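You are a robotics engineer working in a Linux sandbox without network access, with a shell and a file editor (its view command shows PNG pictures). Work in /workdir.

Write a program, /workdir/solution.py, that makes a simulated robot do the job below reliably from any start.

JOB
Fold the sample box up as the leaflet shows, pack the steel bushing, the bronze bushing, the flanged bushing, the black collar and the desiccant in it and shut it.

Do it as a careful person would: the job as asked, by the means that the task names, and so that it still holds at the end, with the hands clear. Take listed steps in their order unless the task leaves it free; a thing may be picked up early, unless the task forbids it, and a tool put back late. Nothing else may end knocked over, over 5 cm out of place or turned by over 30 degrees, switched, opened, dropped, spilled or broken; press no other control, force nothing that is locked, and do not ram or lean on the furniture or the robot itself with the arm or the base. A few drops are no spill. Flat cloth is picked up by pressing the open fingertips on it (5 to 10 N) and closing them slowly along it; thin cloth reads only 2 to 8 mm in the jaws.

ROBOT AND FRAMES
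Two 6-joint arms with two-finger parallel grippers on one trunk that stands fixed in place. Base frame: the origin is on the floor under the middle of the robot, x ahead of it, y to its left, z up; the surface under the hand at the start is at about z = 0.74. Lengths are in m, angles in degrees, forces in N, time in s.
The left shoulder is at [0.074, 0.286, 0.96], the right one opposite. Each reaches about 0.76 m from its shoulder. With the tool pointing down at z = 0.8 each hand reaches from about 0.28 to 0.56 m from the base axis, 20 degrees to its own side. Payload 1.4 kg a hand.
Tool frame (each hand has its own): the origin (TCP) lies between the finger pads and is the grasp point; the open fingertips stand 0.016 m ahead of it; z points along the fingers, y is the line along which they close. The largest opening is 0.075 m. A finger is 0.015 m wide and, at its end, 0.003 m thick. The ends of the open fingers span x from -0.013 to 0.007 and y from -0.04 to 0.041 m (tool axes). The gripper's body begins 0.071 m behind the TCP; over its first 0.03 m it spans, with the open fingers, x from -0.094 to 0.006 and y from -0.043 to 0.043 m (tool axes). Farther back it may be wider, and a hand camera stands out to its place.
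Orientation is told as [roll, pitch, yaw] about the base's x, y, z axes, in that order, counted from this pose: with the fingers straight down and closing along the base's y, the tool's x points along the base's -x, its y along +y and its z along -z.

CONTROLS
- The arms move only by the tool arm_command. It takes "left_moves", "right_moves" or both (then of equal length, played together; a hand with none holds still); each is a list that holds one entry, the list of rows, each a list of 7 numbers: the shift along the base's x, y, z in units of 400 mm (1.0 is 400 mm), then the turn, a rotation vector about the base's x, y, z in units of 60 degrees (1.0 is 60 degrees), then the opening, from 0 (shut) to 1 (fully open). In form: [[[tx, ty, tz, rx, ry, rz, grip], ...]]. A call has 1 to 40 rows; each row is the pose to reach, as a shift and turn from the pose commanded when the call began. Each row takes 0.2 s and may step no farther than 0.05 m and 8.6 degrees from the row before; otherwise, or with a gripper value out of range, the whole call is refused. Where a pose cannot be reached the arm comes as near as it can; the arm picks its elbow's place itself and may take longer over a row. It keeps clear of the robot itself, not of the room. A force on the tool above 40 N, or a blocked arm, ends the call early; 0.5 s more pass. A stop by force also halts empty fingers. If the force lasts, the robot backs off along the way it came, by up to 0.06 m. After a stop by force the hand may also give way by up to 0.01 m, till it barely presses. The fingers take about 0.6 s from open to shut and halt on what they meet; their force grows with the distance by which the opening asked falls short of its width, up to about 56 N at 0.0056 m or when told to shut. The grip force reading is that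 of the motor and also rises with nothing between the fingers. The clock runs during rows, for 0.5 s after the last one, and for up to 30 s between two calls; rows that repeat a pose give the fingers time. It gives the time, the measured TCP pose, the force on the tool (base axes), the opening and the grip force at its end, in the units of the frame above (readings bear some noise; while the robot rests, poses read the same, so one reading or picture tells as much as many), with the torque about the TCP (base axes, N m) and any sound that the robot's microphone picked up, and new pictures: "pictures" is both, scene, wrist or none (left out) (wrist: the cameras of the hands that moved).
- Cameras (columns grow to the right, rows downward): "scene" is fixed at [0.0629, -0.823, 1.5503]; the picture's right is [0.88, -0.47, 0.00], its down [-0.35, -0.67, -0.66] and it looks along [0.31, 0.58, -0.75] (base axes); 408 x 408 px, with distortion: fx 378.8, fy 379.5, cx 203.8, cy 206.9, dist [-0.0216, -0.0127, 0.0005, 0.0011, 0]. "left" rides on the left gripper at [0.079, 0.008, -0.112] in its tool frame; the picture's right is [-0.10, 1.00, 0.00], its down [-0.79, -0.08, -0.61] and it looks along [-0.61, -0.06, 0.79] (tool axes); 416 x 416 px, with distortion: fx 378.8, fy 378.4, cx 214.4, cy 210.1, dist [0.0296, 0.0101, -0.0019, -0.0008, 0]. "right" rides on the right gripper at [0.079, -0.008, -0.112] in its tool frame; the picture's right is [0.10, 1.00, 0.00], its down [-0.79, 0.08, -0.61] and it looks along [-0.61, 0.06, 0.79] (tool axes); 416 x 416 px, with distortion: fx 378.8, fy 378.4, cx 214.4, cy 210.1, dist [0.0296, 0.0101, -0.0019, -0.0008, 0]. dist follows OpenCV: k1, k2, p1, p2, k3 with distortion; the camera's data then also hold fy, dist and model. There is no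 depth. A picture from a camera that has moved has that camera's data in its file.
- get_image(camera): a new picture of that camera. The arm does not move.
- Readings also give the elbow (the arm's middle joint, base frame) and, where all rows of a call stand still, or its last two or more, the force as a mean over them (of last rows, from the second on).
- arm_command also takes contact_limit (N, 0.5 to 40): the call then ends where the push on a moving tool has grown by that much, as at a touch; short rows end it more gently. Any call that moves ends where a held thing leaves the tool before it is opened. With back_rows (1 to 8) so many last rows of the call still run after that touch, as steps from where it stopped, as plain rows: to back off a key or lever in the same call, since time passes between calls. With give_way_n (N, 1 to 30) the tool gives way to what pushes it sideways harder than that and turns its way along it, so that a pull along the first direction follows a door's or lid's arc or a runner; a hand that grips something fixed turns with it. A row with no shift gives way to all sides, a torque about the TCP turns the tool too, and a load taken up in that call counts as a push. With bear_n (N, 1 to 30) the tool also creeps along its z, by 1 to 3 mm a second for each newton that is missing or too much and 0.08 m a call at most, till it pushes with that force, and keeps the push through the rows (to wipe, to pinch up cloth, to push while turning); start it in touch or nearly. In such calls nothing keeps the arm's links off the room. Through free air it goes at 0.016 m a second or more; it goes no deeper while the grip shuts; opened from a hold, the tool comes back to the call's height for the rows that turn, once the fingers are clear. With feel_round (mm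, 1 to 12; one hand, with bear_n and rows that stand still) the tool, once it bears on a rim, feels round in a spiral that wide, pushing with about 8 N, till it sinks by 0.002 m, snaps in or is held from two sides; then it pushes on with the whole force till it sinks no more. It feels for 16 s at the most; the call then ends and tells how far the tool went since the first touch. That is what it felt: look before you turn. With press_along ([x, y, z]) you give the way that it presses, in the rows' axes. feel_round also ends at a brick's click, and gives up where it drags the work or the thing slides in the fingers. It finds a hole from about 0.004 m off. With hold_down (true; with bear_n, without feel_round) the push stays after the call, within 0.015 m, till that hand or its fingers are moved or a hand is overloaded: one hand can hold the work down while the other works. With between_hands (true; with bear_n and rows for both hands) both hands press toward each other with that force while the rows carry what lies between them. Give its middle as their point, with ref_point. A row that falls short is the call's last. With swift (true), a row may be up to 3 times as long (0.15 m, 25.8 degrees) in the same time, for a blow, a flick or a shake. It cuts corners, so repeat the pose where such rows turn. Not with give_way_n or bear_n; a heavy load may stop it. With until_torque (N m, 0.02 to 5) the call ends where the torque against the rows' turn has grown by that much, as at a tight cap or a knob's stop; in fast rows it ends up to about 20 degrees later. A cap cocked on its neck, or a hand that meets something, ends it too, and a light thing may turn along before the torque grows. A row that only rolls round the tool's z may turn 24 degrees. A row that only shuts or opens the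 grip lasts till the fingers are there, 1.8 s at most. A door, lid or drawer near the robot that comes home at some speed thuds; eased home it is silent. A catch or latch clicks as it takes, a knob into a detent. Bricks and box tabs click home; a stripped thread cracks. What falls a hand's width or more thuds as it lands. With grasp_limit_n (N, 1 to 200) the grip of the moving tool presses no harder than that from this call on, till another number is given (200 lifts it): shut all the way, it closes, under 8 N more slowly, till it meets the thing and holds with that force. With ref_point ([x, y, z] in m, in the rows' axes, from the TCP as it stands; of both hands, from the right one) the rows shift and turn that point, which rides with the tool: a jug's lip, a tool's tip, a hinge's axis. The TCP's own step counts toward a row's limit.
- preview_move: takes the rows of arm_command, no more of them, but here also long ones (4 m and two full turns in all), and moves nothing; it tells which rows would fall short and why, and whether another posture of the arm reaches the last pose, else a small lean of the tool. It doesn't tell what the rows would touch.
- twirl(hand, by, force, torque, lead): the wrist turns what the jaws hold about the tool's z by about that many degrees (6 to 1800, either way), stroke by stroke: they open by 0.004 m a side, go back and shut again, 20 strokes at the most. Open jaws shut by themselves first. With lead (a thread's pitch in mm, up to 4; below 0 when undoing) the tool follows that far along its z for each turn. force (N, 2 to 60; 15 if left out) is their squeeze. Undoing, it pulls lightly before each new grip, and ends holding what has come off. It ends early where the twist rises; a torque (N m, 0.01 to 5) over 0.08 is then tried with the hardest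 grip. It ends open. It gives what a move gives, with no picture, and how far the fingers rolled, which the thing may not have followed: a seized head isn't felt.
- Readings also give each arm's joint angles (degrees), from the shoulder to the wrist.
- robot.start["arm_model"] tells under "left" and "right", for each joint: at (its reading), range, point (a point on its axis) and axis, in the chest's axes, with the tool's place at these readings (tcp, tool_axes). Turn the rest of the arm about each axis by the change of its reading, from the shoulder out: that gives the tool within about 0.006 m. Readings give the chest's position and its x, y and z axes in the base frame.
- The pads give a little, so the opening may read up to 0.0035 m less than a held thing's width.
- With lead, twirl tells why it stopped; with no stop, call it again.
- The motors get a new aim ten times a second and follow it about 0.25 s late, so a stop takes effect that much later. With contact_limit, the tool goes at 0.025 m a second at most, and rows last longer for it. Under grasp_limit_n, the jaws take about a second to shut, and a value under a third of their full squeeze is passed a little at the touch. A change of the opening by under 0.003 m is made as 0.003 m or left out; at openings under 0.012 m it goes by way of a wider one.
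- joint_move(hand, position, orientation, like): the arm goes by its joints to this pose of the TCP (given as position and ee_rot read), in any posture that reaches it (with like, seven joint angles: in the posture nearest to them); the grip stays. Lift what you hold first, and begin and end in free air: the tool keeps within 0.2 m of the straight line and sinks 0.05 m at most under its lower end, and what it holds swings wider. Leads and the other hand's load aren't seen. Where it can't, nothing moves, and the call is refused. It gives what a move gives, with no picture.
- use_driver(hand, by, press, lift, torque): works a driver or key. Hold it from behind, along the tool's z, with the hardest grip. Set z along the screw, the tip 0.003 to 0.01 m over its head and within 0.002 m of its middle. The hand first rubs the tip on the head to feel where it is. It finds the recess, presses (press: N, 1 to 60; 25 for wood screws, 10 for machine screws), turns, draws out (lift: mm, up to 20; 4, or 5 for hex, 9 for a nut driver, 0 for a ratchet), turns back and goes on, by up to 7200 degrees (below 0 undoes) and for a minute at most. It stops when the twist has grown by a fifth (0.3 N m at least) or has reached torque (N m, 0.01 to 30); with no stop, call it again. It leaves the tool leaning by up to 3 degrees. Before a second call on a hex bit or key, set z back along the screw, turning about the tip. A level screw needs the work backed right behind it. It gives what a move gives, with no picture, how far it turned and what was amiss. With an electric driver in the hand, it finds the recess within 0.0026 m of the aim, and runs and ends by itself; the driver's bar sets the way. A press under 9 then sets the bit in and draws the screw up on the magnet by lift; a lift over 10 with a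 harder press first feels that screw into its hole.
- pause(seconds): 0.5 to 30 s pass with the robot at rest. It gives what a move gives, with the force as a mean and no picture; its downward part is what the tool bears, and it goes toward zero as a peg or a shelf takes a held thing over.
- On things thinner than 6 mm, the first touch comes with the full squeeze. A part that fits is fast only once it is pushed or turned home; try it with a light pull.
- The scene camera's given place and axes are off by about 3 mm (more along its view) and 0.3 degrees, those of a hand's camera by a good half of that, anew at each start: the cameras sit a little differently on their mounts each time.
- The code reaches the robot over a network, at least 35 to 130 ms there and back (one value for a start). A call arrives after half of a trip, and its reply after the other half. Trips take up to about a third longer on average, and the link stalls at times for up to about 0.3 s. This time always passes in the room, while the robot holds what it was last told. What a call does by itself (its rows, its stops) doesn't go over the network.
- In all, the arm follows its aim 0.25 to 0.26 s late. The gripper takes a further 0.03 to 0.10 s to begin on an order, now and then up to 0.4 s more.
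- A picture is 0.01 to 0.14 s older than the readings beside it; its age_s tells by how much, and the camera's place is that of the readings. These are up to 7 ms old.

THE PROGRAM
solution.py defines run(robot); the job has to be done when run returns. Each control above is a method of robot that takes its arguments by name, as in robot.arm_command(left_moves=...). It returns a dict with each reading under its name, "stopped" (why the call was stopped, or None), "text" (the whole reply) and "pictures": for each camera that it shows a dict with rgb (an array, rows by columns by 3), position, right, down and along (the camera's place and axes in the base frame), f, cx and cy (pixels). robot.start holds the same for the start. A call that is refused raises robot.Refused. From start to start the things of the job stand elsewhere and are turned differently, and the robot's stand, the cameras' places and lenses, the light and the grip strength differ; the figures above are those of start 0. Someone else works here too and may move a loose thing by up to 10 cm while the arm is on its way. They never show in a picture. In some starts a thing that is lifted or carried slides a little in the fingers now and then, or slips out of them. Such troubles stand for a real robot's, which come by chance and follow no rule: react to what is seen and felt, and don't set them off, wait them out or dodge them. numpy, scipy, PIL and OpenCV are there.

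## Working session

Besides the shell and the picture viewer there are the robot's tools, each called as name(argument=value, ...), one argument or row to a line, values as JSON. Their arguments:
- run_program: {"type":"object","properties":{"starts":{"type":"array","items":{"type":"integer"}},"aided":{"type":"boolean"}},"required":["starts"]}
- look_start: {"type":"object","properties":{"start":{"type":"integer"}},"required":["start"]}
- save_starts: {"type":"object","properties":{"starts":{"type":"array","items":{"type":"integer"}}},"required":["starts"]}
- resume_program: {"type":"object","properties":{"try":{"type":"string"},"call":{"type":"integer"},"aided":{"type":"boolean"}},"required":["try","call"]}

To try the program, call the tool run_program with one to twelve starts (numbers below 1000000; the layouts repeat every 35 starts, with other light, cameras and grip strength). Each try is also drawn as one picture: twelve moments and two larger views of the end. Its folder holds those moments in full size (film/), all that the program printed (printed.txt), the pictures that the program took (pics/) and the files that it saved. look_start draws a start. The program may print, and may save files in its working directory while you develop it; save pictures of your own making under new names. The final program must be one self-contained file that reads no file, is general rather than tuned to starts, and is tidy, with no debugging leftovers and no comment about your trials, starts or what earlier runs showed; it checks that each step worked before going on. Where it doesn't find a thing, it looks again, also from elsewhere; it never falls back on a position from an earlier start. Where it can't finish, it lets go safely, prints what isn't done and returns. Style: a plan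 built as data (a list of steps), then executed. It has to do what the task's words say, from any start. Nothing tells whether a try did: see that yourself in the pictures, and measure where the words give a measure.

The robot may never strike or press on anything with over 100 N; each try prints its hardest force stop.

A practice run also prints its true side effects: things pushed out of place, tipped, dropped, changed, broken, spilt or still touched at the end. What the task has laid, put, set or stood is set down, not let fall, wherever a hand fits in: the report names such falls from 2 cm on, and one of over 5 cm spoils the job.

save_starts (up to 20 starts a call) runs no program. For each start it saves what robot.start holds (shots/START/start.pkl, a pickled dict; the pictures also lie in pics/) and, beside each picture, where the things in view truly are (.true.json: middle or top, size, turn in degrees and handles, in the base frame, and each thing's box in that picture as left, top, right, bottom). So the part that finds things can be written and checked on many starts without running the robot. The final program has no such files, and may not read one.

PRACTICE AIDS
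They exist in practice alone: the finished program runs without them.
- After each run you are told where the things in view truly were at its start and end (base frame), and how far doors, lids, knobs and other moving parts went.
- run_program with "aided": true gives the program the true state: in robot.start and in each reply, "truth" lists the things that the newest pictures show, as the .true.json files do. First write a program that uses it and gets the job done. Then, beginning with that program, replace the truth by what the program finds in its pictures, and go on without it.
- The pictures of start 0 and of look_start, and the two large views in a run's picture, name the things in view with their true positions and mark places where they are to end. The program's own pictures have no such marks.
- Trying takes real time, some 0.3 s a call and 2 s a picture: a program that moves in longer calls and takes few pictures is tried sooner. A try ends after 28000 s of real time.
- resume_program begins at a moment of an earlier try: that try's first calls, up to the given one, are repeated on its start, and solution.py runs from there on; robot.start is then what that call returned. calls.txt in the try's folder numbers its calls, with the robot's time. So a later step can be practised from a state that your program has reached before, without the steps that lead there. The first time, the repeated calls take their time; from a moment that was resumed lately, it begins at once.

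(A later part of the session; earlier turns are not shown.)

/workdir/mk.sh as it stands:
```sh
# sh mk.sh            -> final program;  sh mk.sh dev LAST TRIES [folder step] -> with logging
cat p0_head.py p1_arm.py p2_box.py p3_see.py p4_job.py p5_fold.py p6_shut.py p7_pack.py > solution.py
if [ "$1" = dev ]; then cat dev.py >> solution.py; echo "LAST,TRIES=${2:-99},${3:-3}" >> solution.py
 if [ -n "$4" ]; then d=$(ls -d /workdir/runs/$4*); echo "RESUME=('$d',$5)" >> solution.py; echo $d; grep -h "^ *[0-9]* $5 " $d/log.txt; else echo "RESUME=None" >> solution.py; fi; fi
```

```bash
cd /workdir && ls && wc -l p*.py dev.py dry.py mk.sh && cat p0_head.py p1_arm.py
```

```text
an1.py
an2.py
an3.py
an4.py
an5.py
camutil.py
dev.py
dry.py
e1.py
e2.py
e_lid.py
e_lock.py
e_pack.py
exp1.py
exp2.py
exp3.py
exp4.py
kin.py
lib0.py
mk.sh
mont.py
motion.py
old
p0_head.py
p1_arm.py
p2_box.py
p3_see.py
p4_job.py
p5_fold.py
p6_shut.py
p7_pack.py
pics
pre.py
runs
shots
solution.py
start0
t1.py
t10.py
t11.py
t12.py
t13.py
t14.py
t15.py
t16.py
t17.py
t18.py
t2.py
t3.py
t4.py
t5.py
t6.py
t7.py
t8.py
t9.py
truthutil.py
v
vis0.py
   48 p0_head.py
  239 p1_arm.py
   80 p2_box.py
  373 p3_see.py
  183 p4_job.py
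  225 p5_fold.py
  217 p6_shut.py
  178 p7_pack.py
   84 pre.py
   84 dev.py
   55 dry.py
    4 mk.sh
 1770 total
"""Folds the sample box from its flat blank, packs the five parts and shuts the lid."""
import contextlib
import copy
import functools
from collections import namedtuple

import cv2
import numpy as np
from scipy.optimize import linear_sum_assignment
from scipy.spatial.transform import Rotation as Rot

X, Y, Z = np.eye(3)
MM = 0.001
TABLE = 0.74
DOWN = np.diag([-1., 1, -1])
TIP = np.array([0, 0, 0.016])
OPEN = 75.
NONE = np.zeros(3)


class Trouble(Exception):
    """A step cannot go on."""


class Stopped(Trouble):
    """The robot ended a move early."""


def cos(deg): return np.cos(np.radians(deg))
def sin(deg): return np.sin(np.radians(deg))
def unit(v): return np.asarray(v, float) / np.linalg.norm(v)
def angle_of(x, y): return np.degrees(np.arctan2(y, x))
def rotvec(R): return Rot.from_matrix(R).as_rotvec()
def from_rpy(rpy): return Rot.from_euler('xyz', rpy, degrees=True).as_matrix() @ DOWN
def to_rpy(R): return Rot.from_matrix(R @ DOWN).as_euler('xyz', degrees=True)


def about(a, rad):
    """Rotation about the unit axis a."""
    K = np.array([[0, -a[2], a[1]], [a[2], 0, -a[0]], [-a[1], a[0], 0]])
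    return np.eye(3) + np.sin(rad) * K + (1 - np.cos(rad)) * K @ K


def turn(axis, deg): return about(unit(axis), np.radians(deg))
def facing(heading, tilt): return turn(Z, heading) @ turn(Y, -tilt) @ DOWN
def above(w, mm, **more): return dict(w, p=w['p'] + mm * MM * Z, **more)
def drawn_back(w, mm, **more): return dict(w, p=w['p'] - mm * MM * w['R'][:, 2], **more)


# ---------------------------------------------------------------- arms

LAG = np.radians([0.3, 1.4, 0.9, 1.0, 0.9, 0.85])      # friction keeps a joint this far behind its aim
PLAY = np.radians([0.27, 0.06, 0, 0.2, 0.15, 0.3])     # backlash between motor and link
STIFF = np.array([80, 80, 80, 10, 10, 10.])            # N m per radian
MAX_LEAD = 0.09                                        # m; an aim much farther ahead counts as a blocked arm
HULL = MM * np.array([(x, y, z) for x in (-94, 6) for y in (-43, 43) for z in (-87, -117)]
                     + [(x, y, z) for x in (70, 115) for y in (-25, 25) for z in (-110, -160)])


class Arm:
    """Kinematics of one arm. Poses are those of the point between the fingertips."""
    JOINTS = [0, 1, 3, 4, 5, 6]

    def __init__(self, start, hand):
        model, chest = start['arm_model'][hand], np.array(start['chest position'])
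        pick = lambda key: np.array(model[key])[self.JOINTS]
        self.hand = hand
        self.zero, self.range = np.radians(pick('at')), np.radians(pick('range'))
        self.points = pick('point') + chest
        self.axes = np.array([unit(a) for a in pick('axis')])
        self.tcp = np.array(model['tcp']) + chest
        self.tool = Rot.from_matrix(np.array(model['tool_axes']).T).as_matrix()
        self.offset = np.zeros(6)
        self.q, self.side = self.zero.copy(), np.zeros(6)
        self.read(start)
        self.grip = self.width
        self.forget(self.q)

    def forget(self, aim):
        self.aim, self.goal, self.push, self.push_at, self.moment = aim.copy(), None, np.zeros(3), 0., np.zeros(3)

    def chain(self, q):
        """TCP, tool axes, and each joint's point and axis."""
        R, t, points, axes = np.eye(3), np.zeros(3), [], []
        for p, a, d in zip(self.points, self.axes, q - self.zero):
            points.append(R @ p + t)
            axes.append(R @ a)
            Q = about(a, d)
            t, R = t + R @ (p - Q @ p), R @ Q
        return R @ self.tcp + t, R @ self.tool, np.array(points), np.array(axes)

    def solve(self, tcp, R, q):
        """Joint angles near q for a TCP pose, and what is left of the error."""
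        for _ in range(40):
            p, Q, points, axes = self.chain(q)
            e = np.r_[tcp - p, 0.2 * rotvec(R @ Q.T)]
            if np.linalg.norm(e) < 1e-5:
                break
            J = np.vstack([np.cross(axes, p - points).T, 0.2 * axes.T])
            d = np.linalg.solve(J.T @ J + 1e-5 * np.eye(6), J.T @ e)
            q = np.clip(q + d * min(1, 0.4 / np.abs(d).max()), *self.range.T)
        return q, np.linalg.norm(e)

    def read(self, reply):
        get = lambda key: reply[f'{self.hand}_{key}']
        q = self.solve(np.array(get('position')), from_rpy(get('ee_rot')),
                       np.radians(np.array(get('joint angles'))[self.JOINTS]))[0]
        self.side = np.clip(self.side + (q - self.q) / np.radians(0.3), -1, 1)
        self.q, self.width, self.force = q, get('grip_width') / MM, np.array(get('contact_force'))

    def bias(self, q):
        """True minus read joint angles: the offsets and the wrist's sag under its own weight."""
        p, R, P, A = self.chain(q)
        moment = np.cross(6.9 * (p + R @ [-0.04, 0, -0.10] - P[3]) + 3.9 * (P[5] - P[3]) + 2.2 * (P[4] - P[3]), -Z)
        return self.offset + np.radians(1.0) * (A[3] @ moment) * np.eye(6)[3]

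    def true_q(self):
        return self.q + self.bias(self.q) - PLAY * self.side

    def pose(self):
        p, R = self.chain(self.true_q())[:2]
        return p + R @ TIP, R

    def bearing(self, p):
        return angle_of(*(p[:2] - self.points[0][:2]))

    def seed(self, p):
        """An elbow-up posture facing p."""
        return np.radians([self.bearing(p) * self.axes[0][2], 50, 70, 60, 90, 0])

    def posture(self, w):
        return self.solve(w['p'] - w['R'] @ TIP, w['R'], self.seed(w['p']))[0]

    def reach(self, poses):
        """How many of the poses the arm can pass through, clear of its limits, its mount and the table."""
        q = self.seed(poses[0]['p'])
        for n, w in enumerate(poses):
            q, miss = self.solve(w['p'] - w['R'] @ TIP, w['R'], q)
            read = q - self.offset
            margin = np.minimum(read - self.range[:, 0], self.range[:, 1] - read).min()
            wrist = np.linalg.norm((self.chain(q)[2][3] - self.points[0])[:2])
            low = (w['p'] + HULL @ w['R'].T)[:, 2].min()
            if miss > MM or margin < np.radians(4) or q[2] < np.radians(12) or wrist < 0.215 or low < TABLE + 0.008:
                return n
        return len(poses)

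    def plan(self, way, step, twist):
        """Joint aims for way points. The aims lead by the friction lag and by the give that yields the push asked for."""
        p, R = self.goal or self.pose()
        grip, push, at, moment = self.grip, self.push, self.push_at, self.moment
        q = self.solve(p - R @ TIP, R, self.true_q())[0]
        read, side, rows = q - self.bias(q), self.side.copy(), []
        for w in way:
            p1, R1, grip1 = np.array(w.get('p', p), float), w.get('R', R), w.get('grip', grip)
            push1, at1, moment1 = np.array(w.get('push', push), float), w.get('at', at), np.array(w.get('moment', moment), float)
            d = rotvec(R1 @ R.T)
            n = int(np.ceil(max(w.get('rows', 1), np.linalg.norm(p1 - p) / step, np.degrees(np.linalg.norm(d)) / twist)))
            for f in np.arange(1, n + 1) / n:
                pk, Rk = p + (p1 - p) * f, Rot.from_rotvec(d * f).as_matrix() @ R
                q, miss = self.solve(pk - Rk @ TIP, Rk, q)
                if miss > 2 * MM and not w.get('rough'):
                    raise Trouble(f'the {self.hand} arm does not reach {pk.round(3)}')
                last, read = read, q - self.bias(q)
                side = np.clip(side + (read - last) / np.radians(0.1), -1, 1)
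                points, axes = self.chain(q)[2:]
                torque = np.cross(axes, pk + Rk[:, 1] * (at + (at1 - at) * f) * MM - points) @ (push + (push1 - push) * f)
                give = (torque + axes @ (moment + (moment1 - moment) * f)) / STIFF
                give /= max(1, np.linalg.norm(give @ np.cross(axes, pk - Rk @ TIP - points)) / MAX_LEAD)
                rows.append((read + (LAG + PLAY) * side + give, grip + (grip1 - grip) * f if w.get('ramp') else grip1))
            p, R, grip, push, at, moment = p1, R1, grip1, push1, at1, moment1
        self.goal, self.push, self.push_at, self.moment, self.wanted = (p, R), push, at, moment, read
        return rows

    def trim(self):
        """An aim that takes out what is left between the wanted and the read joint angles."""
        e, lead = self.wanted + PLAY * self.side - self.q, self.aim - self.q
        nudge = np.where(lead * e > 0, self.aim + e, self.q + e + LAG * np.sign(e))
        return [(np.where(np.abs(e) > np.radians(0.12), nudge, self.q + 0.5 * lead), self.grip)]


class Hand:
    """Moves one arm of the robot through way points: dicts of p, R, grip (mm), push (N), at (mm along the jaws), rows."""

    def __init__(self, job, name):
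        self.job, self.robot, self.name = job, job.robot, name
        self.arm = Arm(job.robot.start, name)

    def send(self, rows, **options):
        arm, fine, q0 = self.arm, [], self.arm.aim
        for q, grip in rows:
            q = np.clip(q, arm.range[:, 0] + 0.01, arm.range[:, 1] - 0.01)
            (p0, R0), (p1, R1) = arm.chain(q0)[:2], arm.chain(q)[:2]
            n = int(max(np.linalg.norm(p1 - p0) / 0.045, np.degrees(np.linalg.norm(rotvec(R1 @ R0.T))) / 8)) + 1
            fine += [(q0 + (q - q0) * k / n, grip) for k in range(1, n + 1)]
            q0 = q
        for i in range(0, len(fine), 40):
            p0, R0 = arm.chain(arm.aim)[:2]
            moves = []
            for q, grip in fine[i:i + 40]:
                p, R = arm.chain(q)[:2]
                moves.append([*((p - p0) / 0.4).tolist(), *(np.degrees(rotvec(R @ R0.T)) / 60).tolist(),
                              float(np.clip(grip / OPEN, 0, 1))])
            arm.aim, arm.grip = q, grip
            reply = self.job.take(self.robot.arm_command(**{self.name + '_moves': [moves]}, **options))
            cut = reply['stopped'] or next((reply[k] for k in reply if 'reach' in k), None)
            if cut:
                arm.forget(arm.q)
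                if reply['stopped']:
                    for other in self.job.hands.values():
                        other.resume()
                raise Stopped(cut)

    def resume(self):
        """A stop makes both hands let off; one that was bearing on something takes that up again."""
        arm = self.arm
        arm.aim = arm.q.copy()
        if arm.push.any():
            self.move(dict(rows=3))

    def move(self, *way, settle=0, step=0.03, twist=6, **options):
        self.send(self.arm.plan(way, step, twist), **options)
        for _ in range(settle):
            self.send(self.arm.trim())

    def persist(self, *way, **options):
        """A move in which the card may slide off the fingers without ending it."""
        for _ in range(3):
            try:
                return self.move(*way, **options)
            except Stopped as stop:
                if 'held thing' not in str(stop):
                    raise

    def anchor(self):
        """Makes the commanded pose known again, by a small absolute move."""
        arm = self.arm
        p, R = arm.chain(arm.q)[:2]
        p = p + 5 * MM * Z
        self.job.take(self.robot.joint_move(hand=self.name, position=p.tolist(), orientation=to_rpy(R).tolist()))
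        arm.forget(arm.solve(p, R, arm.q)[0])

    def here(self):
        return dict(zip('pR', self.arm.goal or self.arm.pose()))

    def travel(self, w, height=60, settle=0):
        """Goes to a way point by the joints, at least so high (mm) and as much higher as it takes to pass over everything."""
        arm, start, grip = self.arm, self.here(), w.get('grip', self.arm.grip)
        q0, q1, path = arm.true_q(), arm.posture(w), []
        for f in np.linspace(0, 1, int(np.abs(q1 - q0).max() / 0.08) + 2)[1:-1]:
            p, R = arm.chain(q0 + (q1 - q0) * f)[:2]
            path.append(dict(p=p + R @ TIP, R=R, grip=grip, rough=True))
        path = [dict(start, push=NONE, moment=NONE, rough=True), *path, dict(p=w['p'], R=w['R'], grip=grip, rough=True)]
        for level in TABLE + np.arange(height, 280, 15) * MM:
            way = [above(v, max(0, level - v['p'][2]) / MM) for v in path]
            if all(self.job.room(v, max(grip, arm.width)) > 11 for v in way[1:-1]):
                break
        self.move(*way, w, step=0.04, twist=7.5, settle=settle)

    def choose(self, options, poses):
        """The first of the options with which the most of its poses are in reach, and how many these are."""
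        best = -1, None
        for option in options:
            way = poses(option)
            n = self.arm.reach(way)
            if n > best[0]:
                best = n, option
            if n == len(way):
                break
        return best[::-1]

    def jaws(self, width, force=None):
        """Opens or shuts the fingers where the hand stands, till they rest."""
        options = dict(grasp_limit_n=force) if force else {}
        for _ in range(4):
            before = self.arm.width
            self.send([(self.arm.aim, width)], **options)
            if abs(self.arm.width - before) < 1.5 or abs(self.arm.width - width) < 3.5:
                break

    def pinch(self, force, low, high, what):
        self.jaws(0, force)
        if not low < self.arm.width < high:
            raise Trouble(f'the {self.name} hand has missed the {what}')

    def wait(self, seconds):
        self.job.take(self.robot.pause(seconds=seconds))
```

```bash
cd /workdir && cat p2_box.py p3_see.py
```

```text
# ---------------------------------------------------------------- the box and the parts

CARD = 3.


def whole(half):
    return half + [(-x, y) for x, y in half[::-1]]


# name: parent, a point of the hinge, the way out from it, outline; in mm on the flat blank, +y toward the front wall
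PANELS = {
    'base': (None, None, None, whole([(96.5, -81.6), (96.5, 81.6)])),
    'front': ('base', (0, 81.6), (0, 1), whole([(96.5, 81.6), (96.5, 128.6)])),
    'top': ('front', (0, 128.6), (0, 1), whole([(94, 128.6), (94, 135.4)])),
    'inner': ('top', (0, 135.4), (0, 1),
              whole([(94, 135.4), (91.5, 181.5), (71, 181.5), (68, 185), (38, 185), (35, 181.5)])),
    'back': ('base', (0, -81.6), (0, -1), whole([(96.5, -128.8), (96.5, -81.6)])),
    'lid': ('back', (0, -128.8), (0, -1), whole([(91.9, -281.5), (91.9, -128.8)])),
    'flap': ('lid', (0, -281.5), (0, -1), whole([(75, -320), (88, -281.5)])),
}
for _side, _s in (('near', -1), ('far', 1)):
    for _name, _parent, _hinge, _out, _outline in (
            ('side', 'base', (96.5, 0), (1, 0), [(96.5, -78.2), (143.8, -78.2), (143.8, 78.2), (96.5, 78.2)]),
            ('front ear', _side + ' side', (120.5, 78.2), (0, 1), [(99, 78.2), (142, 78.2), (142, 118), (131, 136.5), (99, 136.5)]),
            ('back ear', _side + ' side', (120.5, -78.2), (0, -1), [(99, -131.5), (131, -131.5), (142, -114), (142, -78.2), (99, -78.2)]),
            ('wing', 'lid', (91.9, -219), (1, 0), [(91.9, -275), (130, -259), (130, -179), (122, -161), (110, -146), (91.9, -134)])):
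        PANELS[f'{_side} {_name}'] = (_parent, (_s * _hinge[0], _hinge[1]), (_s * _out[0], _out[1]),
                                      [(_s * x, y) for x, y in _outline[::_s]])
HINGES = [name for name in PANELS if name != 'base']
SLABS = {name: MM * np.array([(x, y, z) for x, y in panel[3] if y < 182 for z in (0, CARD)]) for name, panel in PANELS.items()}

# in mm: waist is the width in the jaws, slot the place in the box, and each rim has a radius, a height and a weight
Part = namedtuple('Part', 'diameter waist height colour slot rims')
PARTS = {
    'steel bushing': Part(44, 44, 20, 'grey', (0, 27), [(21.5, 20, 0.7), (14.8, 20, 0.5), (18, 20, -0.4)]),
    'bronze bushing': Part(38, 38, 21, 'orange', (52, 27), [(18.5, 20, 0.5), (14, 20, 0.5)]),
    'flanged bushing': Part(48, 36, 21, 'grey', (27, -30), [(18, 20, 0.6), (14.5, 20, 0.25), (23.7, 4, 0.3), (21.5, 20, -0.4)]),
    'black collar': Part(47, 47, 17, 'black', (-27, -30), [(23.5, 17, 0.6), (14.8, 17, 0.5)]),
    'desiccant': Part(38, 37, 20, 'green', (-52, 27), [(18.7, 20, 1)]),
}


class Box:
    """Where the box lies and how far each hinge is folded (degrees)."""

    def __init__(self):
        self.origin, self.yaw = np.array([0, 0, TABLE]), 0.
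        self.angle = dict.fromkeys(HINGES, 0.)

    @property
    def R(self):
        return turn(Z, self.yaw)

    def at(self, *p):
        """A point given in mm in the box's axes."""
        return self.origin + self.R @ np.ravel(p) * MM

    def frames(self, **angles):
        """For each panel, the turn and shift that take points of the flat blank (m) to the room."""
        out = {'base': (self.R, self.origin)}
        for name in HINGES:
            parent, hinge, way, _ = PANELS[name]
            R, t = out[parent]
            h = np.array([*hinge, CARD / 2]) * MM
            Q = turn(np.cross([*way, 0], Z), angles.get(name.replace(' ', '_'), self.angle[name]))
            out[name] = (R @ Q, t + R @ (h - Q @ h))
        return out

    def local(self, p):
        """A point of the room in mm in the box's axes."""
        return (p - self.origin) @ self.R / MM

    def on(self, name, x, y, z=CARD / 2, **angles):
        """A point of the flat blank (mm) as it rides on its panel, and that panel's axes."""
        R, t = self.frames(**angles)[name]
        return R @ np.array([x, y, z]) * MM + t, R

    def corners(self):
        return [SLABS[name] @ R.T + t for name, (R, t) in self.frames().items()]

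# ---------------------------------------------------------------- seeing

FINGER = [(0, -6, 2.5), (22, -22, 6), (56, -47, 20), (82, -94, 25)]    # mm: height over the tip, back edge, thickness


def lookup(image, uv):
    """The picture's values at pixel positions."""
    flat = uv.reshape(len(uv), -1, 2).astype(np.float32)
    values = cv2.remap(image, flat[..., 0], flat[..., 1], cv2.INTER_LINEAR, borderMode=cv2.BORDER_REPLICATE)
    return values.reshape(uv.shape[:-1] + image.shape[2:])


def fill(image, uv, value=1):
    cv2.fillConvexPoly(image, cv2.convexHull(np.round(np.clip(uv, -5000, 5000) * 8).astype(np.int32)), value, shift=3)


class View:
    """A picture, with what it takes to work out where its camera truly stood."""

    def __init__(self, name, picture, arms):
        self.name, self.arm, self.jitter = name, arms.get(name), np.zeros(6)
        self.rgb = picture['rgb'].astype(np.float32)
        self.K = np.array([[picture['f'], 0, picture['cx']], [0, picture.get('fy', picture['f']), picture['cy']], [0, 0, 1]])
        self.lens = np.array(picture.get('dist', np.zeros(5)), float)
        self.p = np.array(picture['position'], float)
        self.R = Rot.from_matrix(np.array([picture['right'], picture['down'], picture['along']], float).T).as_matrix()
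        smooth = cv2.GaussianBlur(self.rgb, (0, 0), 0.7)
        self.red = smooth[..., 0] - smooth[..., 2]
        self.warmth = self.red / (smooth.mean(2) + 15)
        self.free = np.ones(self.red.shape, np.uint8)
        self.tcp, self.tool = self.p, self.R
        if self.arm:
            self.q, self.side, self.width = self.arm.q.copy(), self.arm.side.copy(), self.arm.width
            self.tcp, self.tool = self.arm.chain(self.q)[:2]
            self.hide_hand()
        self.mount = self.tool.T @ (self.p - self.tcp), self.tool.T @ self.R
        self.place(np.zeros(6))
        for arm in arms.values():
            if arm is not self.arm:
                self.hide_arm(arm)

    def hide_arm(self, arm):
        tcp, R, joints, _ = arm.chain(arm.true_q())
        cube = 0.04 * (np.indices((2, 2, 2)).reshape(3, -1).T * 2 - 1)
        tips = MM * np.array([(x, s * (arm.width / 2 + 5), 3) for x in (-9, 9) for s in (-1, 1)])
        pieces = [np.vstack([joints[a] + cube, joints[b] + cube]) for a, b in ((0, 2), (2, 3), (3, 5))]
        for piece in pieces + [tcp + (np.vstack([HULL, tips]) + TIP) @ R.T]:
            if ((piece - self.p) @ self.R[:, 2]).min() > 0.02:
                fill(self.free, self.project(piece), 0)

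    def hide_hand(self):
        pieces = [[(x, y, -h) for x in (-94, 7) for y in (-60, 60) for h in (80, 106)]]
        for s in (-1, 1):
            for pair in zip(FINGER, FINGER[1:]):
                pieces.append([(x, s * (self.width / 2 + y), -h) for h, back, thick in pair for x in (back, 7) for y in (0, thick)])
        for piece in pieces:
            fill(self.free, self.project(self.on_hand(piece)), 0)
        self.free = cv2.erode(self.free, np.ones((25, 25), np.uint8))

    def on_hand(self, points):
        return self.tcp + (np.array(points) * MM + TIP) @ self.tool.T

    def place(self, error):
        """Puts the camera where the known errors have it; gives its motion (shift, turn) for each joint and mount error."""
        twists = np.zeros((6, 6))
        if self.arm:
            q = self.q + self.arm.bias(self.q) - PLAY * self.side + self.jitter
            self.tcp, self.tool, points, axes = self.arm.chain(q)
            twists = np.hstack([np.cross(points, axes), axes])
        self.p = self.tcp + self.tool @ (self.mount[0] + error[:3])
        self.R = self.tool @ Rot.from_rotvec(error[3:]).as_matrix() @ self.mount[1]
        axes = self.tool.T
        return np.vstack([twists, np.hstack([axes, 0 * axes]), np.hstack([np.cross(self.p, axes), axes])])

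    def project(self, points):
        Q = (points - self.p) @ self.R
        x, y = np.moveaxis(Q[..., :2] / np.maximum(Q[..., 2:], 0.01), -1, 0)
        k1, k2, p1, p2 = self.lens[:4]
        r = np.minimum(x * x + y * y, 1.5)
        k = 1 + k1 * r + k2 * r * r
        bent = np.stack([x * k + 2 * p1 * x * y + p2 * (r + 2 * x * x), y * k + p1 * (r + 2 * y * y) + 2 * p2 * x * y], -1)
        return bent * self.K.diagonal()[:2] + self.K[:2, 2]

    def shows(self, uv):
        inside = (uv > 2).all(-1) & (uv < np.array(self.red.shape[::-1]) - 3).all(-1)
        return inside & (lookup(self.free, uv) > 0)

    def wrench(self, points, normals):
        """How far (pixels) points move along picture directions, for each shift and turn of them."""
        uv = self.project(points)
        g = np.stack([np.sum((self.project(points + 1e-4 * e) - uv) * normals, -1) for e in np.eye(3)], -1) / 1e-4
        return np.hstack([g, np.cross(points, g)])

    def shape(self, frames):
        """The pixels that the box covers."""
        mask = np.zeros(self.red.shape, np.uint8)
        for name, (R, t) in frames.items():
            fill(mask, self.project(SLABS[name] @ R.T + t))
        return mask

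    def card(self, mask=None):
        """From -1 (not card) to 1 (card) for each pixel; mask tells roughly where the card is."""
        inside = np.zeros_like(self.free) if mask is None else mask & self.free
        plain = np.median(self.warmth[(self.free > inside) & (self.warmth < 0.25)].tolist() or [0])
        brown = np.median(self.warmth[inside > 0]) if inside.sum() > 500 else 0
        return np.clip((self.warmth - plain) / max(brown - plain, 0.35) * 4 - 2, -1, 1) * self.free

    def outline(self, frames, reach=3):
        """The points of the box's edges that show against the background: panel, point, and normal in the picture."""
        names, faces, along = EDGES
        R, t = (np.array([frames[name][k] for name in PANELS])[names] for k in (0, 1))
        faces = np.einsum('nij,nkj->nki', R, faces) + t[:, None]
        uv = self.project(faces)
        tangent = self.project(faces[:, 0] + np.einsum('nij,nj->ni', R, along) * MM) - uv[:, 0]
        length = np.linalg.norm(tangent, axis=1, keepdims=True)
        normal = tangent[:, ::-1] * [1, -1] / (length + 1e-9)
        mask, middle = self.shape(frames), uv.mean(1)
        covered = lambda d: lookup(mask, middle + d * normal) > 0
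        normal *= np.where(covered(4), -1, 1)[:, None]
        outer = np.argmax(np.einsum('nkj,nj->nk', uv, normal), 1)
        points = faces[np.arange(len(faces)), outer] * 0.6 + faces.mean(1) * 0.4
        use = (length[:, 0] > 0.25) & covered(-2) & ~covered(4) & ~covered(4 + reach / 3)
        use &= self.shows(middle + 3 * normal) & self.shows(middle - 3 * normal)
        return names[use], points[use], normal[use]

    def edges(self, frames, reach):
        """The outline's points whose edge is found within reach pixels, and how far off it lies."""
        names, points, normal = self.outline(frames, reach)
        if not len(names):
            return names, points, normal, np.zeros(0)
        uv, step = self.project(points), max(0.5, reach / 12)
        s = np.arange(-reach - 3 * step, reach + 3.1 * step, step)
        line = uv[:, None] + normal[:, None] * s[:, None]
        values = lookup(self.red if reach < 6 else cv2.GaussianBlur(self.warmth, (0, 0), step), line)
        drop, s = values[:, 1:-3] - values[:, 3:-1], s[2:-2]
        drop *= self.shows(line[:, 4:]) & self.shows(line[:, :-4])
        k = np.clip(np.argmax(drop * np.exp(-0.5 * (s / reach) ** 2), 1), 1, len(s) - 2)
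        a, b, c = (drop[np.arange(len(k)), k + d] for d in (-1, 0, 1))
        shift = s[k] + step * np.clip(0.5 * (a - c) / np.minimum(a - 2 * b + c, -1e-9), -1, 1)
        card = self.card(self.shape(frames))
        inner, beyond = (lookup(card, uv + normal * (shift + d)[:, None]) for d in (-2 - step, 2 + step))
        good = (b > 0) & (inner - beyond > 0.8)
        return names[good], points[good], normal[good], shift[good]

    def rings(self, centre, span, floor=TABLE):
        """Where each part may stand within span of centre, by its circular edges and its colour: (score, name, xy)."""
        cell = 1.25
        steps = np.arange(-span - 0.03, span + 0.03, cell * MM)
        grid = np.stack(np.meshgrid(steps, steps, indexing='ij'), -1) + centre[:2]
        k = np.arange(-22, 23) * cell
        spoke = k[:, None] + 1j * k + 1e-9
        smooth, slopes, found = cv2.GaussianBlur(self.rgb, (0, 0), 0.7), {}, []
        for height in (4, 17, 20):
            uv = self.project(np.dstack([grid, np.full(grid.shape[:2], floor + height * MM)]))
            top, shown = lookup(smooth, uv), self.shows(uv)
            along, across = np.gradient(top, axis=(0, 1))
            slope = np.mean((along + 1j * across) ** 2, 2)
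            slopes[height] = shown * slope / (np.abs(slope) + 6)
        plain = top[shown & (lookup(self.warmth, uv) < 0.25)]
        r, g, b = np.moveaxis(top / (np.median(plain, 0) + 1 if len(plain) > 8000 else 130), -1, 0)
        neutral = (r < 1.4 * b) & (g < 1.3 * r)
        colours = dict(orange=(r > 2.2 * b) & (r > 0.4), green=g > 1.5 * r, black=neutral & (g < 0.65), grey=neutral & (g > 0.65))
        for name, part in PARTS.items():
            score = 0
            for radius, height, weight in part.rims:
                ring = np.exp(-0.5 * ((np.abs(spoke) - radius) / 0.7) ** 2)
                ring = weight * ring / ring.sum() * (spoke / np.abs(spoke)) ** 2
                score += cv2.filter2D(slopes[height].real, -1, ring.real) + cv2.filter2D(slopes[height].imag, -1, ring.imag)
            face = np.abs(np.abs(spoke) - part.rims[0][0] + 2.5) < 1.5
            score *= np.minimum(1, 1.4 * cv2.filter2D(colours[part.colour] * 1., -1, face / face.sum()))
            peaks = (score > 0.3) & (score == cv2.dilate(score, np.ones((21, 21))))
            found += [(score[i, j], name, grid[i, j]) for i, j in np.argwhere(peaks)]
        return found


def edge_points(spacing=4):
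    """Points along all panels' outlines: panel number, the point on both faces, and the outline's direction."""
    names, faces, along = [], [], []
    for number, (_, _, _, outline) in enumerate(PANELS.values()):
        for a, b in zip(np.array(outline), np.roll(outline, -1, 0)):
            length = np.linalg.norm(b - a)
            for s in np.arange(3, length - 2, spacing):
                names.append(number)
                faces.append([[*(a + (b - a) * s / length), z] for z in (0, CARD)])
                along.append([*(b - a) / length, 0])
    return np.array(names), np.array(faces) * MM, np.array(along)


EDGES = edge_points()


class Sight:
    """One running estimate of the joints' offsets, the cameras' mounts, and the box's pose and hinge angles."""
    FIRST = {'left': 0, 'right': 12, 'scene': 24, 'box': 36, 'hinges': 39}
    USUAL = np.radians([0, 0.8, -1.3, 1.5, 0, 0])
    JITTER = np.radians([0.08, 0.08, 0.08, 0.15, 0.15, 0.2])
    TOLERANCE = np.radians(np.r_[([0.5] * 6 + [0.12] * 3 + [0.4] * 3) * 2, [90] * 12, 0.12, 0.12, 0.5, [1] * len(HINGES)])

    def __init__(self, arms, box):
        self.arms, self.box = arms, box
        hand = np.r_[np.radians([1, 0.6, 0.6, 1.5, 3, 3]), [0.0025] * 3, np.radians([0.25] * 3)]
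        scene = np.r_[[1e-6] * 6, [0.005] * 3, np.radians([0.35] * 3)]
        self.cov = np.diag(np.r_[hand, hand, scene, [1e-4] * 3, np.radians([0.2] * len(HINGES))] ** 2)
        self.errors = np.zeros(36)
        self.errors[:6] = self.errors[12:18] = self.USUAL
        self.set(self.get())

    def get(self):
        box = self.box
        return np.r_[self.errors, box.origin[:2], np.radians([box.yaw] + [box.angle[name] for name in HINGES])]

    def set(self, x):
        self.errors = x[:36].copy()
        for name, arm in self.arms.items():
            arm.offset = x[self.FIRST[name]:][:6].copy()
        self.box.origin, self.box.yaw = np.array([*x[36:38], TABLE]), np.degrees(x[38])
        self.box.angle = dict(zip(HINGES, np.degrees(x[39:])))

    def place(self, view):
        first = self.FIRST[view.name]
        return view.place(self.errors[first + 6:first + 12])

    def loosen(self, shift, spin, hinges=None):
        """The box may have moved so far (mm, degrees), and the named hinges by so many degrees."""
        creep = [(hinges or {}).get(name, 0.05 + abs(self.box.angle[name]) / 300) for name in HINGES]
        drift = np.radians(([0.02] * 6 + [0] * 6) * 2 + [0] * 12)
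        self.cov += np.diag(np.r_[drift, shift * MM, shift * MM, np.radians([spin] + creep)] ** 2)

    def spread(self, name):
        k = 39 + HINGES.index(name)
        return np.degrees(np.sqrt(self.cov[k, k]))

    def box_twists(self, frames):
        """For each panel, its motion with the box's pose and with each hinge."""
        twists = {'base': np.zeros((3 + len(HINGES), 6))}
        twists['base'][:3] = [[*X, 0, 0, 0], [*Y, 0, 0, 0], [*np.cross(self.box.origin, Z), *Z]]
        for k, name in enumerate(HINGES):
            parent, hinge, way, _ = PANELS[name]
            R, t = frames[parent]
            axis, point = R @ np.cross([*way, 0], Z), R @ np.array([*hinge, CARD / 2]) * MM + t
            twists[name] = twists[parent].copy()
            twists[name][3 + k] = [*np.cross(point, axis), *axis]
        return np.array([twists[name] for name in PANELS])

    def jacobian(self, view, twists, panels, points, normals):
        """How the outline's points move across their edges with the estimate, and with the play of the view's own arm."""
        wrench, first = view.wrench(points, normals), self.FIRST[view.name]
        J = np.zeros((len(points), len(self.cov)))
        J[:, first:first + 12] = -wrench @ self.place(view).T
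        J[:, 36:] = np.einsum('nkj,nj->nk', twists[panels], wrench)
        return J, J[:, first:first + 6]

    def best_views(self, views, count):
        """Which of these imagined pictures would together settle the most doubt."""
        frames, gains, chosen = self.box.frames(), [], []
        twists, known = self.box_twists(frames), np.linalg.inv(self.cov)
        for view in views:
            self.place(view)
            J, play = (part / 3 for part in self.jacobian(view, twists, *view.outline(frames, 12)))
            gains.append(J.T @ J - J.T @ play @ np.linalg.solve(play.T @ play + np.diag(self.JITTER ** -2), play.T @ J))
        for _ in range(min(count, len(views))):
            doubt = lambda k: np.inf if k in chosen else np.linalg.inv(known + gains[k]).diagonal() @ self.TOLERANCE ** -2
            chosen.append(min(range(len(views)), key=doubt))
            known += gains[chosen[-1]]
        return chosen

    def fit(self, views, reaches=(36, 24, 14, 8, 5, 3, 3)):
        """Fits the box's outline to the pictures, from coarse to fine; gives the covariance that results."""
        prior, n = self.get(), len(self.cov)
        weight = np.diag(np.r_[np.zeros(n), np.tile(self.JITTER ** -2, len(views))])
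        weight[:n, :n] = np.linalg.inv(self.cov)
        x = np.zeros(len(weight))
        for reach in reaches:
            frames = self.box.frames()
            twists, rows, shifts = self.box_twists(frames), [], []
            for k, view in enumerate(views):
                view.jitter = x[n + 6 * k:][:6]
                self.place(view)
                *outline, shift = view.edges(frames, reach)
                J = np.zeros((len(shift), len(x)))
                J[:, :n], J[:, n + 6 * k:n + 6 * k + 6] = self.jacobian(view, twists, *outline)
                rows.append(J)
                shifts.append(shift)
            J, shift, step = np.vstack(rows), np.concatenate(shifts), np.zeros(len(x))
            for scale in reach * np.array([1, 0.5, 0.3, 0.25]):
                w = 1 / (1 + ((shift - J @ step) / scale) ** 2) / (2 + reach / 3) ** 2
                total = (J.T * w) @ J + weight
                step = np.linalg.solve(total, (J.T * w) @ shift - weight @ x)
            x = x + step
            self.set(prior + x[:n])
        for k, view in enumerate(views):
            view.jitter = x[n + 6 * k:][:6]
            self.place(view)
        return np.linalg.inv(total)[:n, :n]

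    def misfit(self, views, **angles):
        """The pixels in which the box's shape and the pictures disagree, as a share of those it covers."""
        frames, wrong, covered = self.box.frames(**angles), 0, 1
        for view in views:
            shape = view.shape(frames)
            wrong += np.sum(np.maximum(view.evidence * (1 - 2. * shape), 0))
            covered += view.covered
        return wrong / covered

    def weigh(self, views):
        """Prepares the pictures for misfit, from where the box is taken to be."""
        frames = self.box.frames()
        for view in views:
            shape = view.shape(frames)
            view.evidence = view.card(shape) * cv2.dilate(shape, np.ones((101, 101), np.uint8))
            view.covered = np.sum(shape & view.free)

    def update(self, views, ranges=None):
        """Takes in new pictures. For the hinges in ranges, all angles in between are tried. Gives the misfit."""
        prior, cov = self.get(), self.fit(views)
        self.weigh(views)
        misfit = self.misfit(views)
        for name, (low, high) in (ranges or {}).items():
            key = name.replace(' ', '_')
            other = min(np.arange(low, high + 1, 3), key=lambda a: self.misfit(views, **{key: a}))
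            if abs(other - self.box.angle[name]) > 5:
                before = self.get()
                prior[39 + HINGES.index(name)] = np.radians(other)
                self.set(prior)
                again = self.fit(views)
                if self.misfit(views) < misfit - 0.002:
                    cov, misfit = again, self.misfit(views)
                else:
                    self.set(before)
        self.cov = cov
        return misfit

    def find_fingertips(self, views):
        """The fingertips in the mean of a hand's pictures tell how its camera sits."""
        view, first = views[0], self.FIRST[views[0].name] + 6
        grey = np.mean([v.rgb.mean(2) for v in views], 0)
        for s in (-1, 1):
            camera = self.place(view)[6:]
            points = view.on_hand([(3.5, s * view.width / 2, 0), (6, s * (view.width / 2 + 1), 0)])
            uv = view.project(points)
            u0, v0 = np.round(uv[1]).astype(int) - 18
            patch = grey[v0:v0 + 44, u0:u0 + 37]
            dark = patch < (np.percentile(patch, 5) + np.median(patch[:6])) / 2
            top = np.argmax(np.cumprod(dark[::-1].sum(1) > 1)[::-1])
            if 2 < top < 34:
                columns = np.flatnonzero(dark[top + 6])
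                found = [u0 + (columns[0] - 0.5 if s > 0 else columns[-1] + 0.5), v0 + top - 0.5]
                H = np.zeros((2, len(self.cov)))
                H[:, first:first + 6] = -view.wrench(points, np.eye(2)) @ camera.T
                gain = self.cov @ H.T @ np.linalg.inv(H @ self.cov @ H.T + np.eye(2))
                self.set(self.get() + gain @ (found - uv.diagonal()))
                self.cov -= gain @ H @ self.cov

    def find_box(self, views, swing):
        """Puts the box, turned by up to swing, where its ground plan best matches the pictures; gives the match, 1 at best."""
        cell, box, best = 0.006, self.box, (0,)
        grid = np.stack(np.meshgrid(np.arange(-0.2, 1.2, cell), np.arange(-1, 0.8, cell), indexing='ij'), -1)
        seen, slabs = np.zeros(grid.shape[:2], np.float32), [slab - box.origin for slab in box.corners()]
        for view in views:
            self.place(view)
            uv = view.project(np.dstack([grid, np.full(seen.shape, TABLE)]))
            seen += lookup(view.card().astype(np.float32), uv) * view.shows(uv)
        for spin in range(-swing, swing, 4):
            shape = np.zeros((121, 121), np.uint8)
            for slab in slabs:
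                fill(shape, (slab @ turn(Z, spin).T)[:, 1::-1] / cell + 60)
            pattern = 2. * shape - cv2.dilate(shape, np.ones((9, 9), np.uint8))
            score = cv2.filter2D(np.clip(seen, -1, 1), -1, pattern, borderType=cv2.BORDER_CONSTANT) / np.abs(pattern).sum()
            best = max(best, (score.max(), spin, *grid.reshape(-1, 2)[score.argmax()]))
        if best[0] > 0.2:
            box.yaw, box.origin = box.yaw + best[1], np.array([*best[2:], TABLE])
        return best[0]
```

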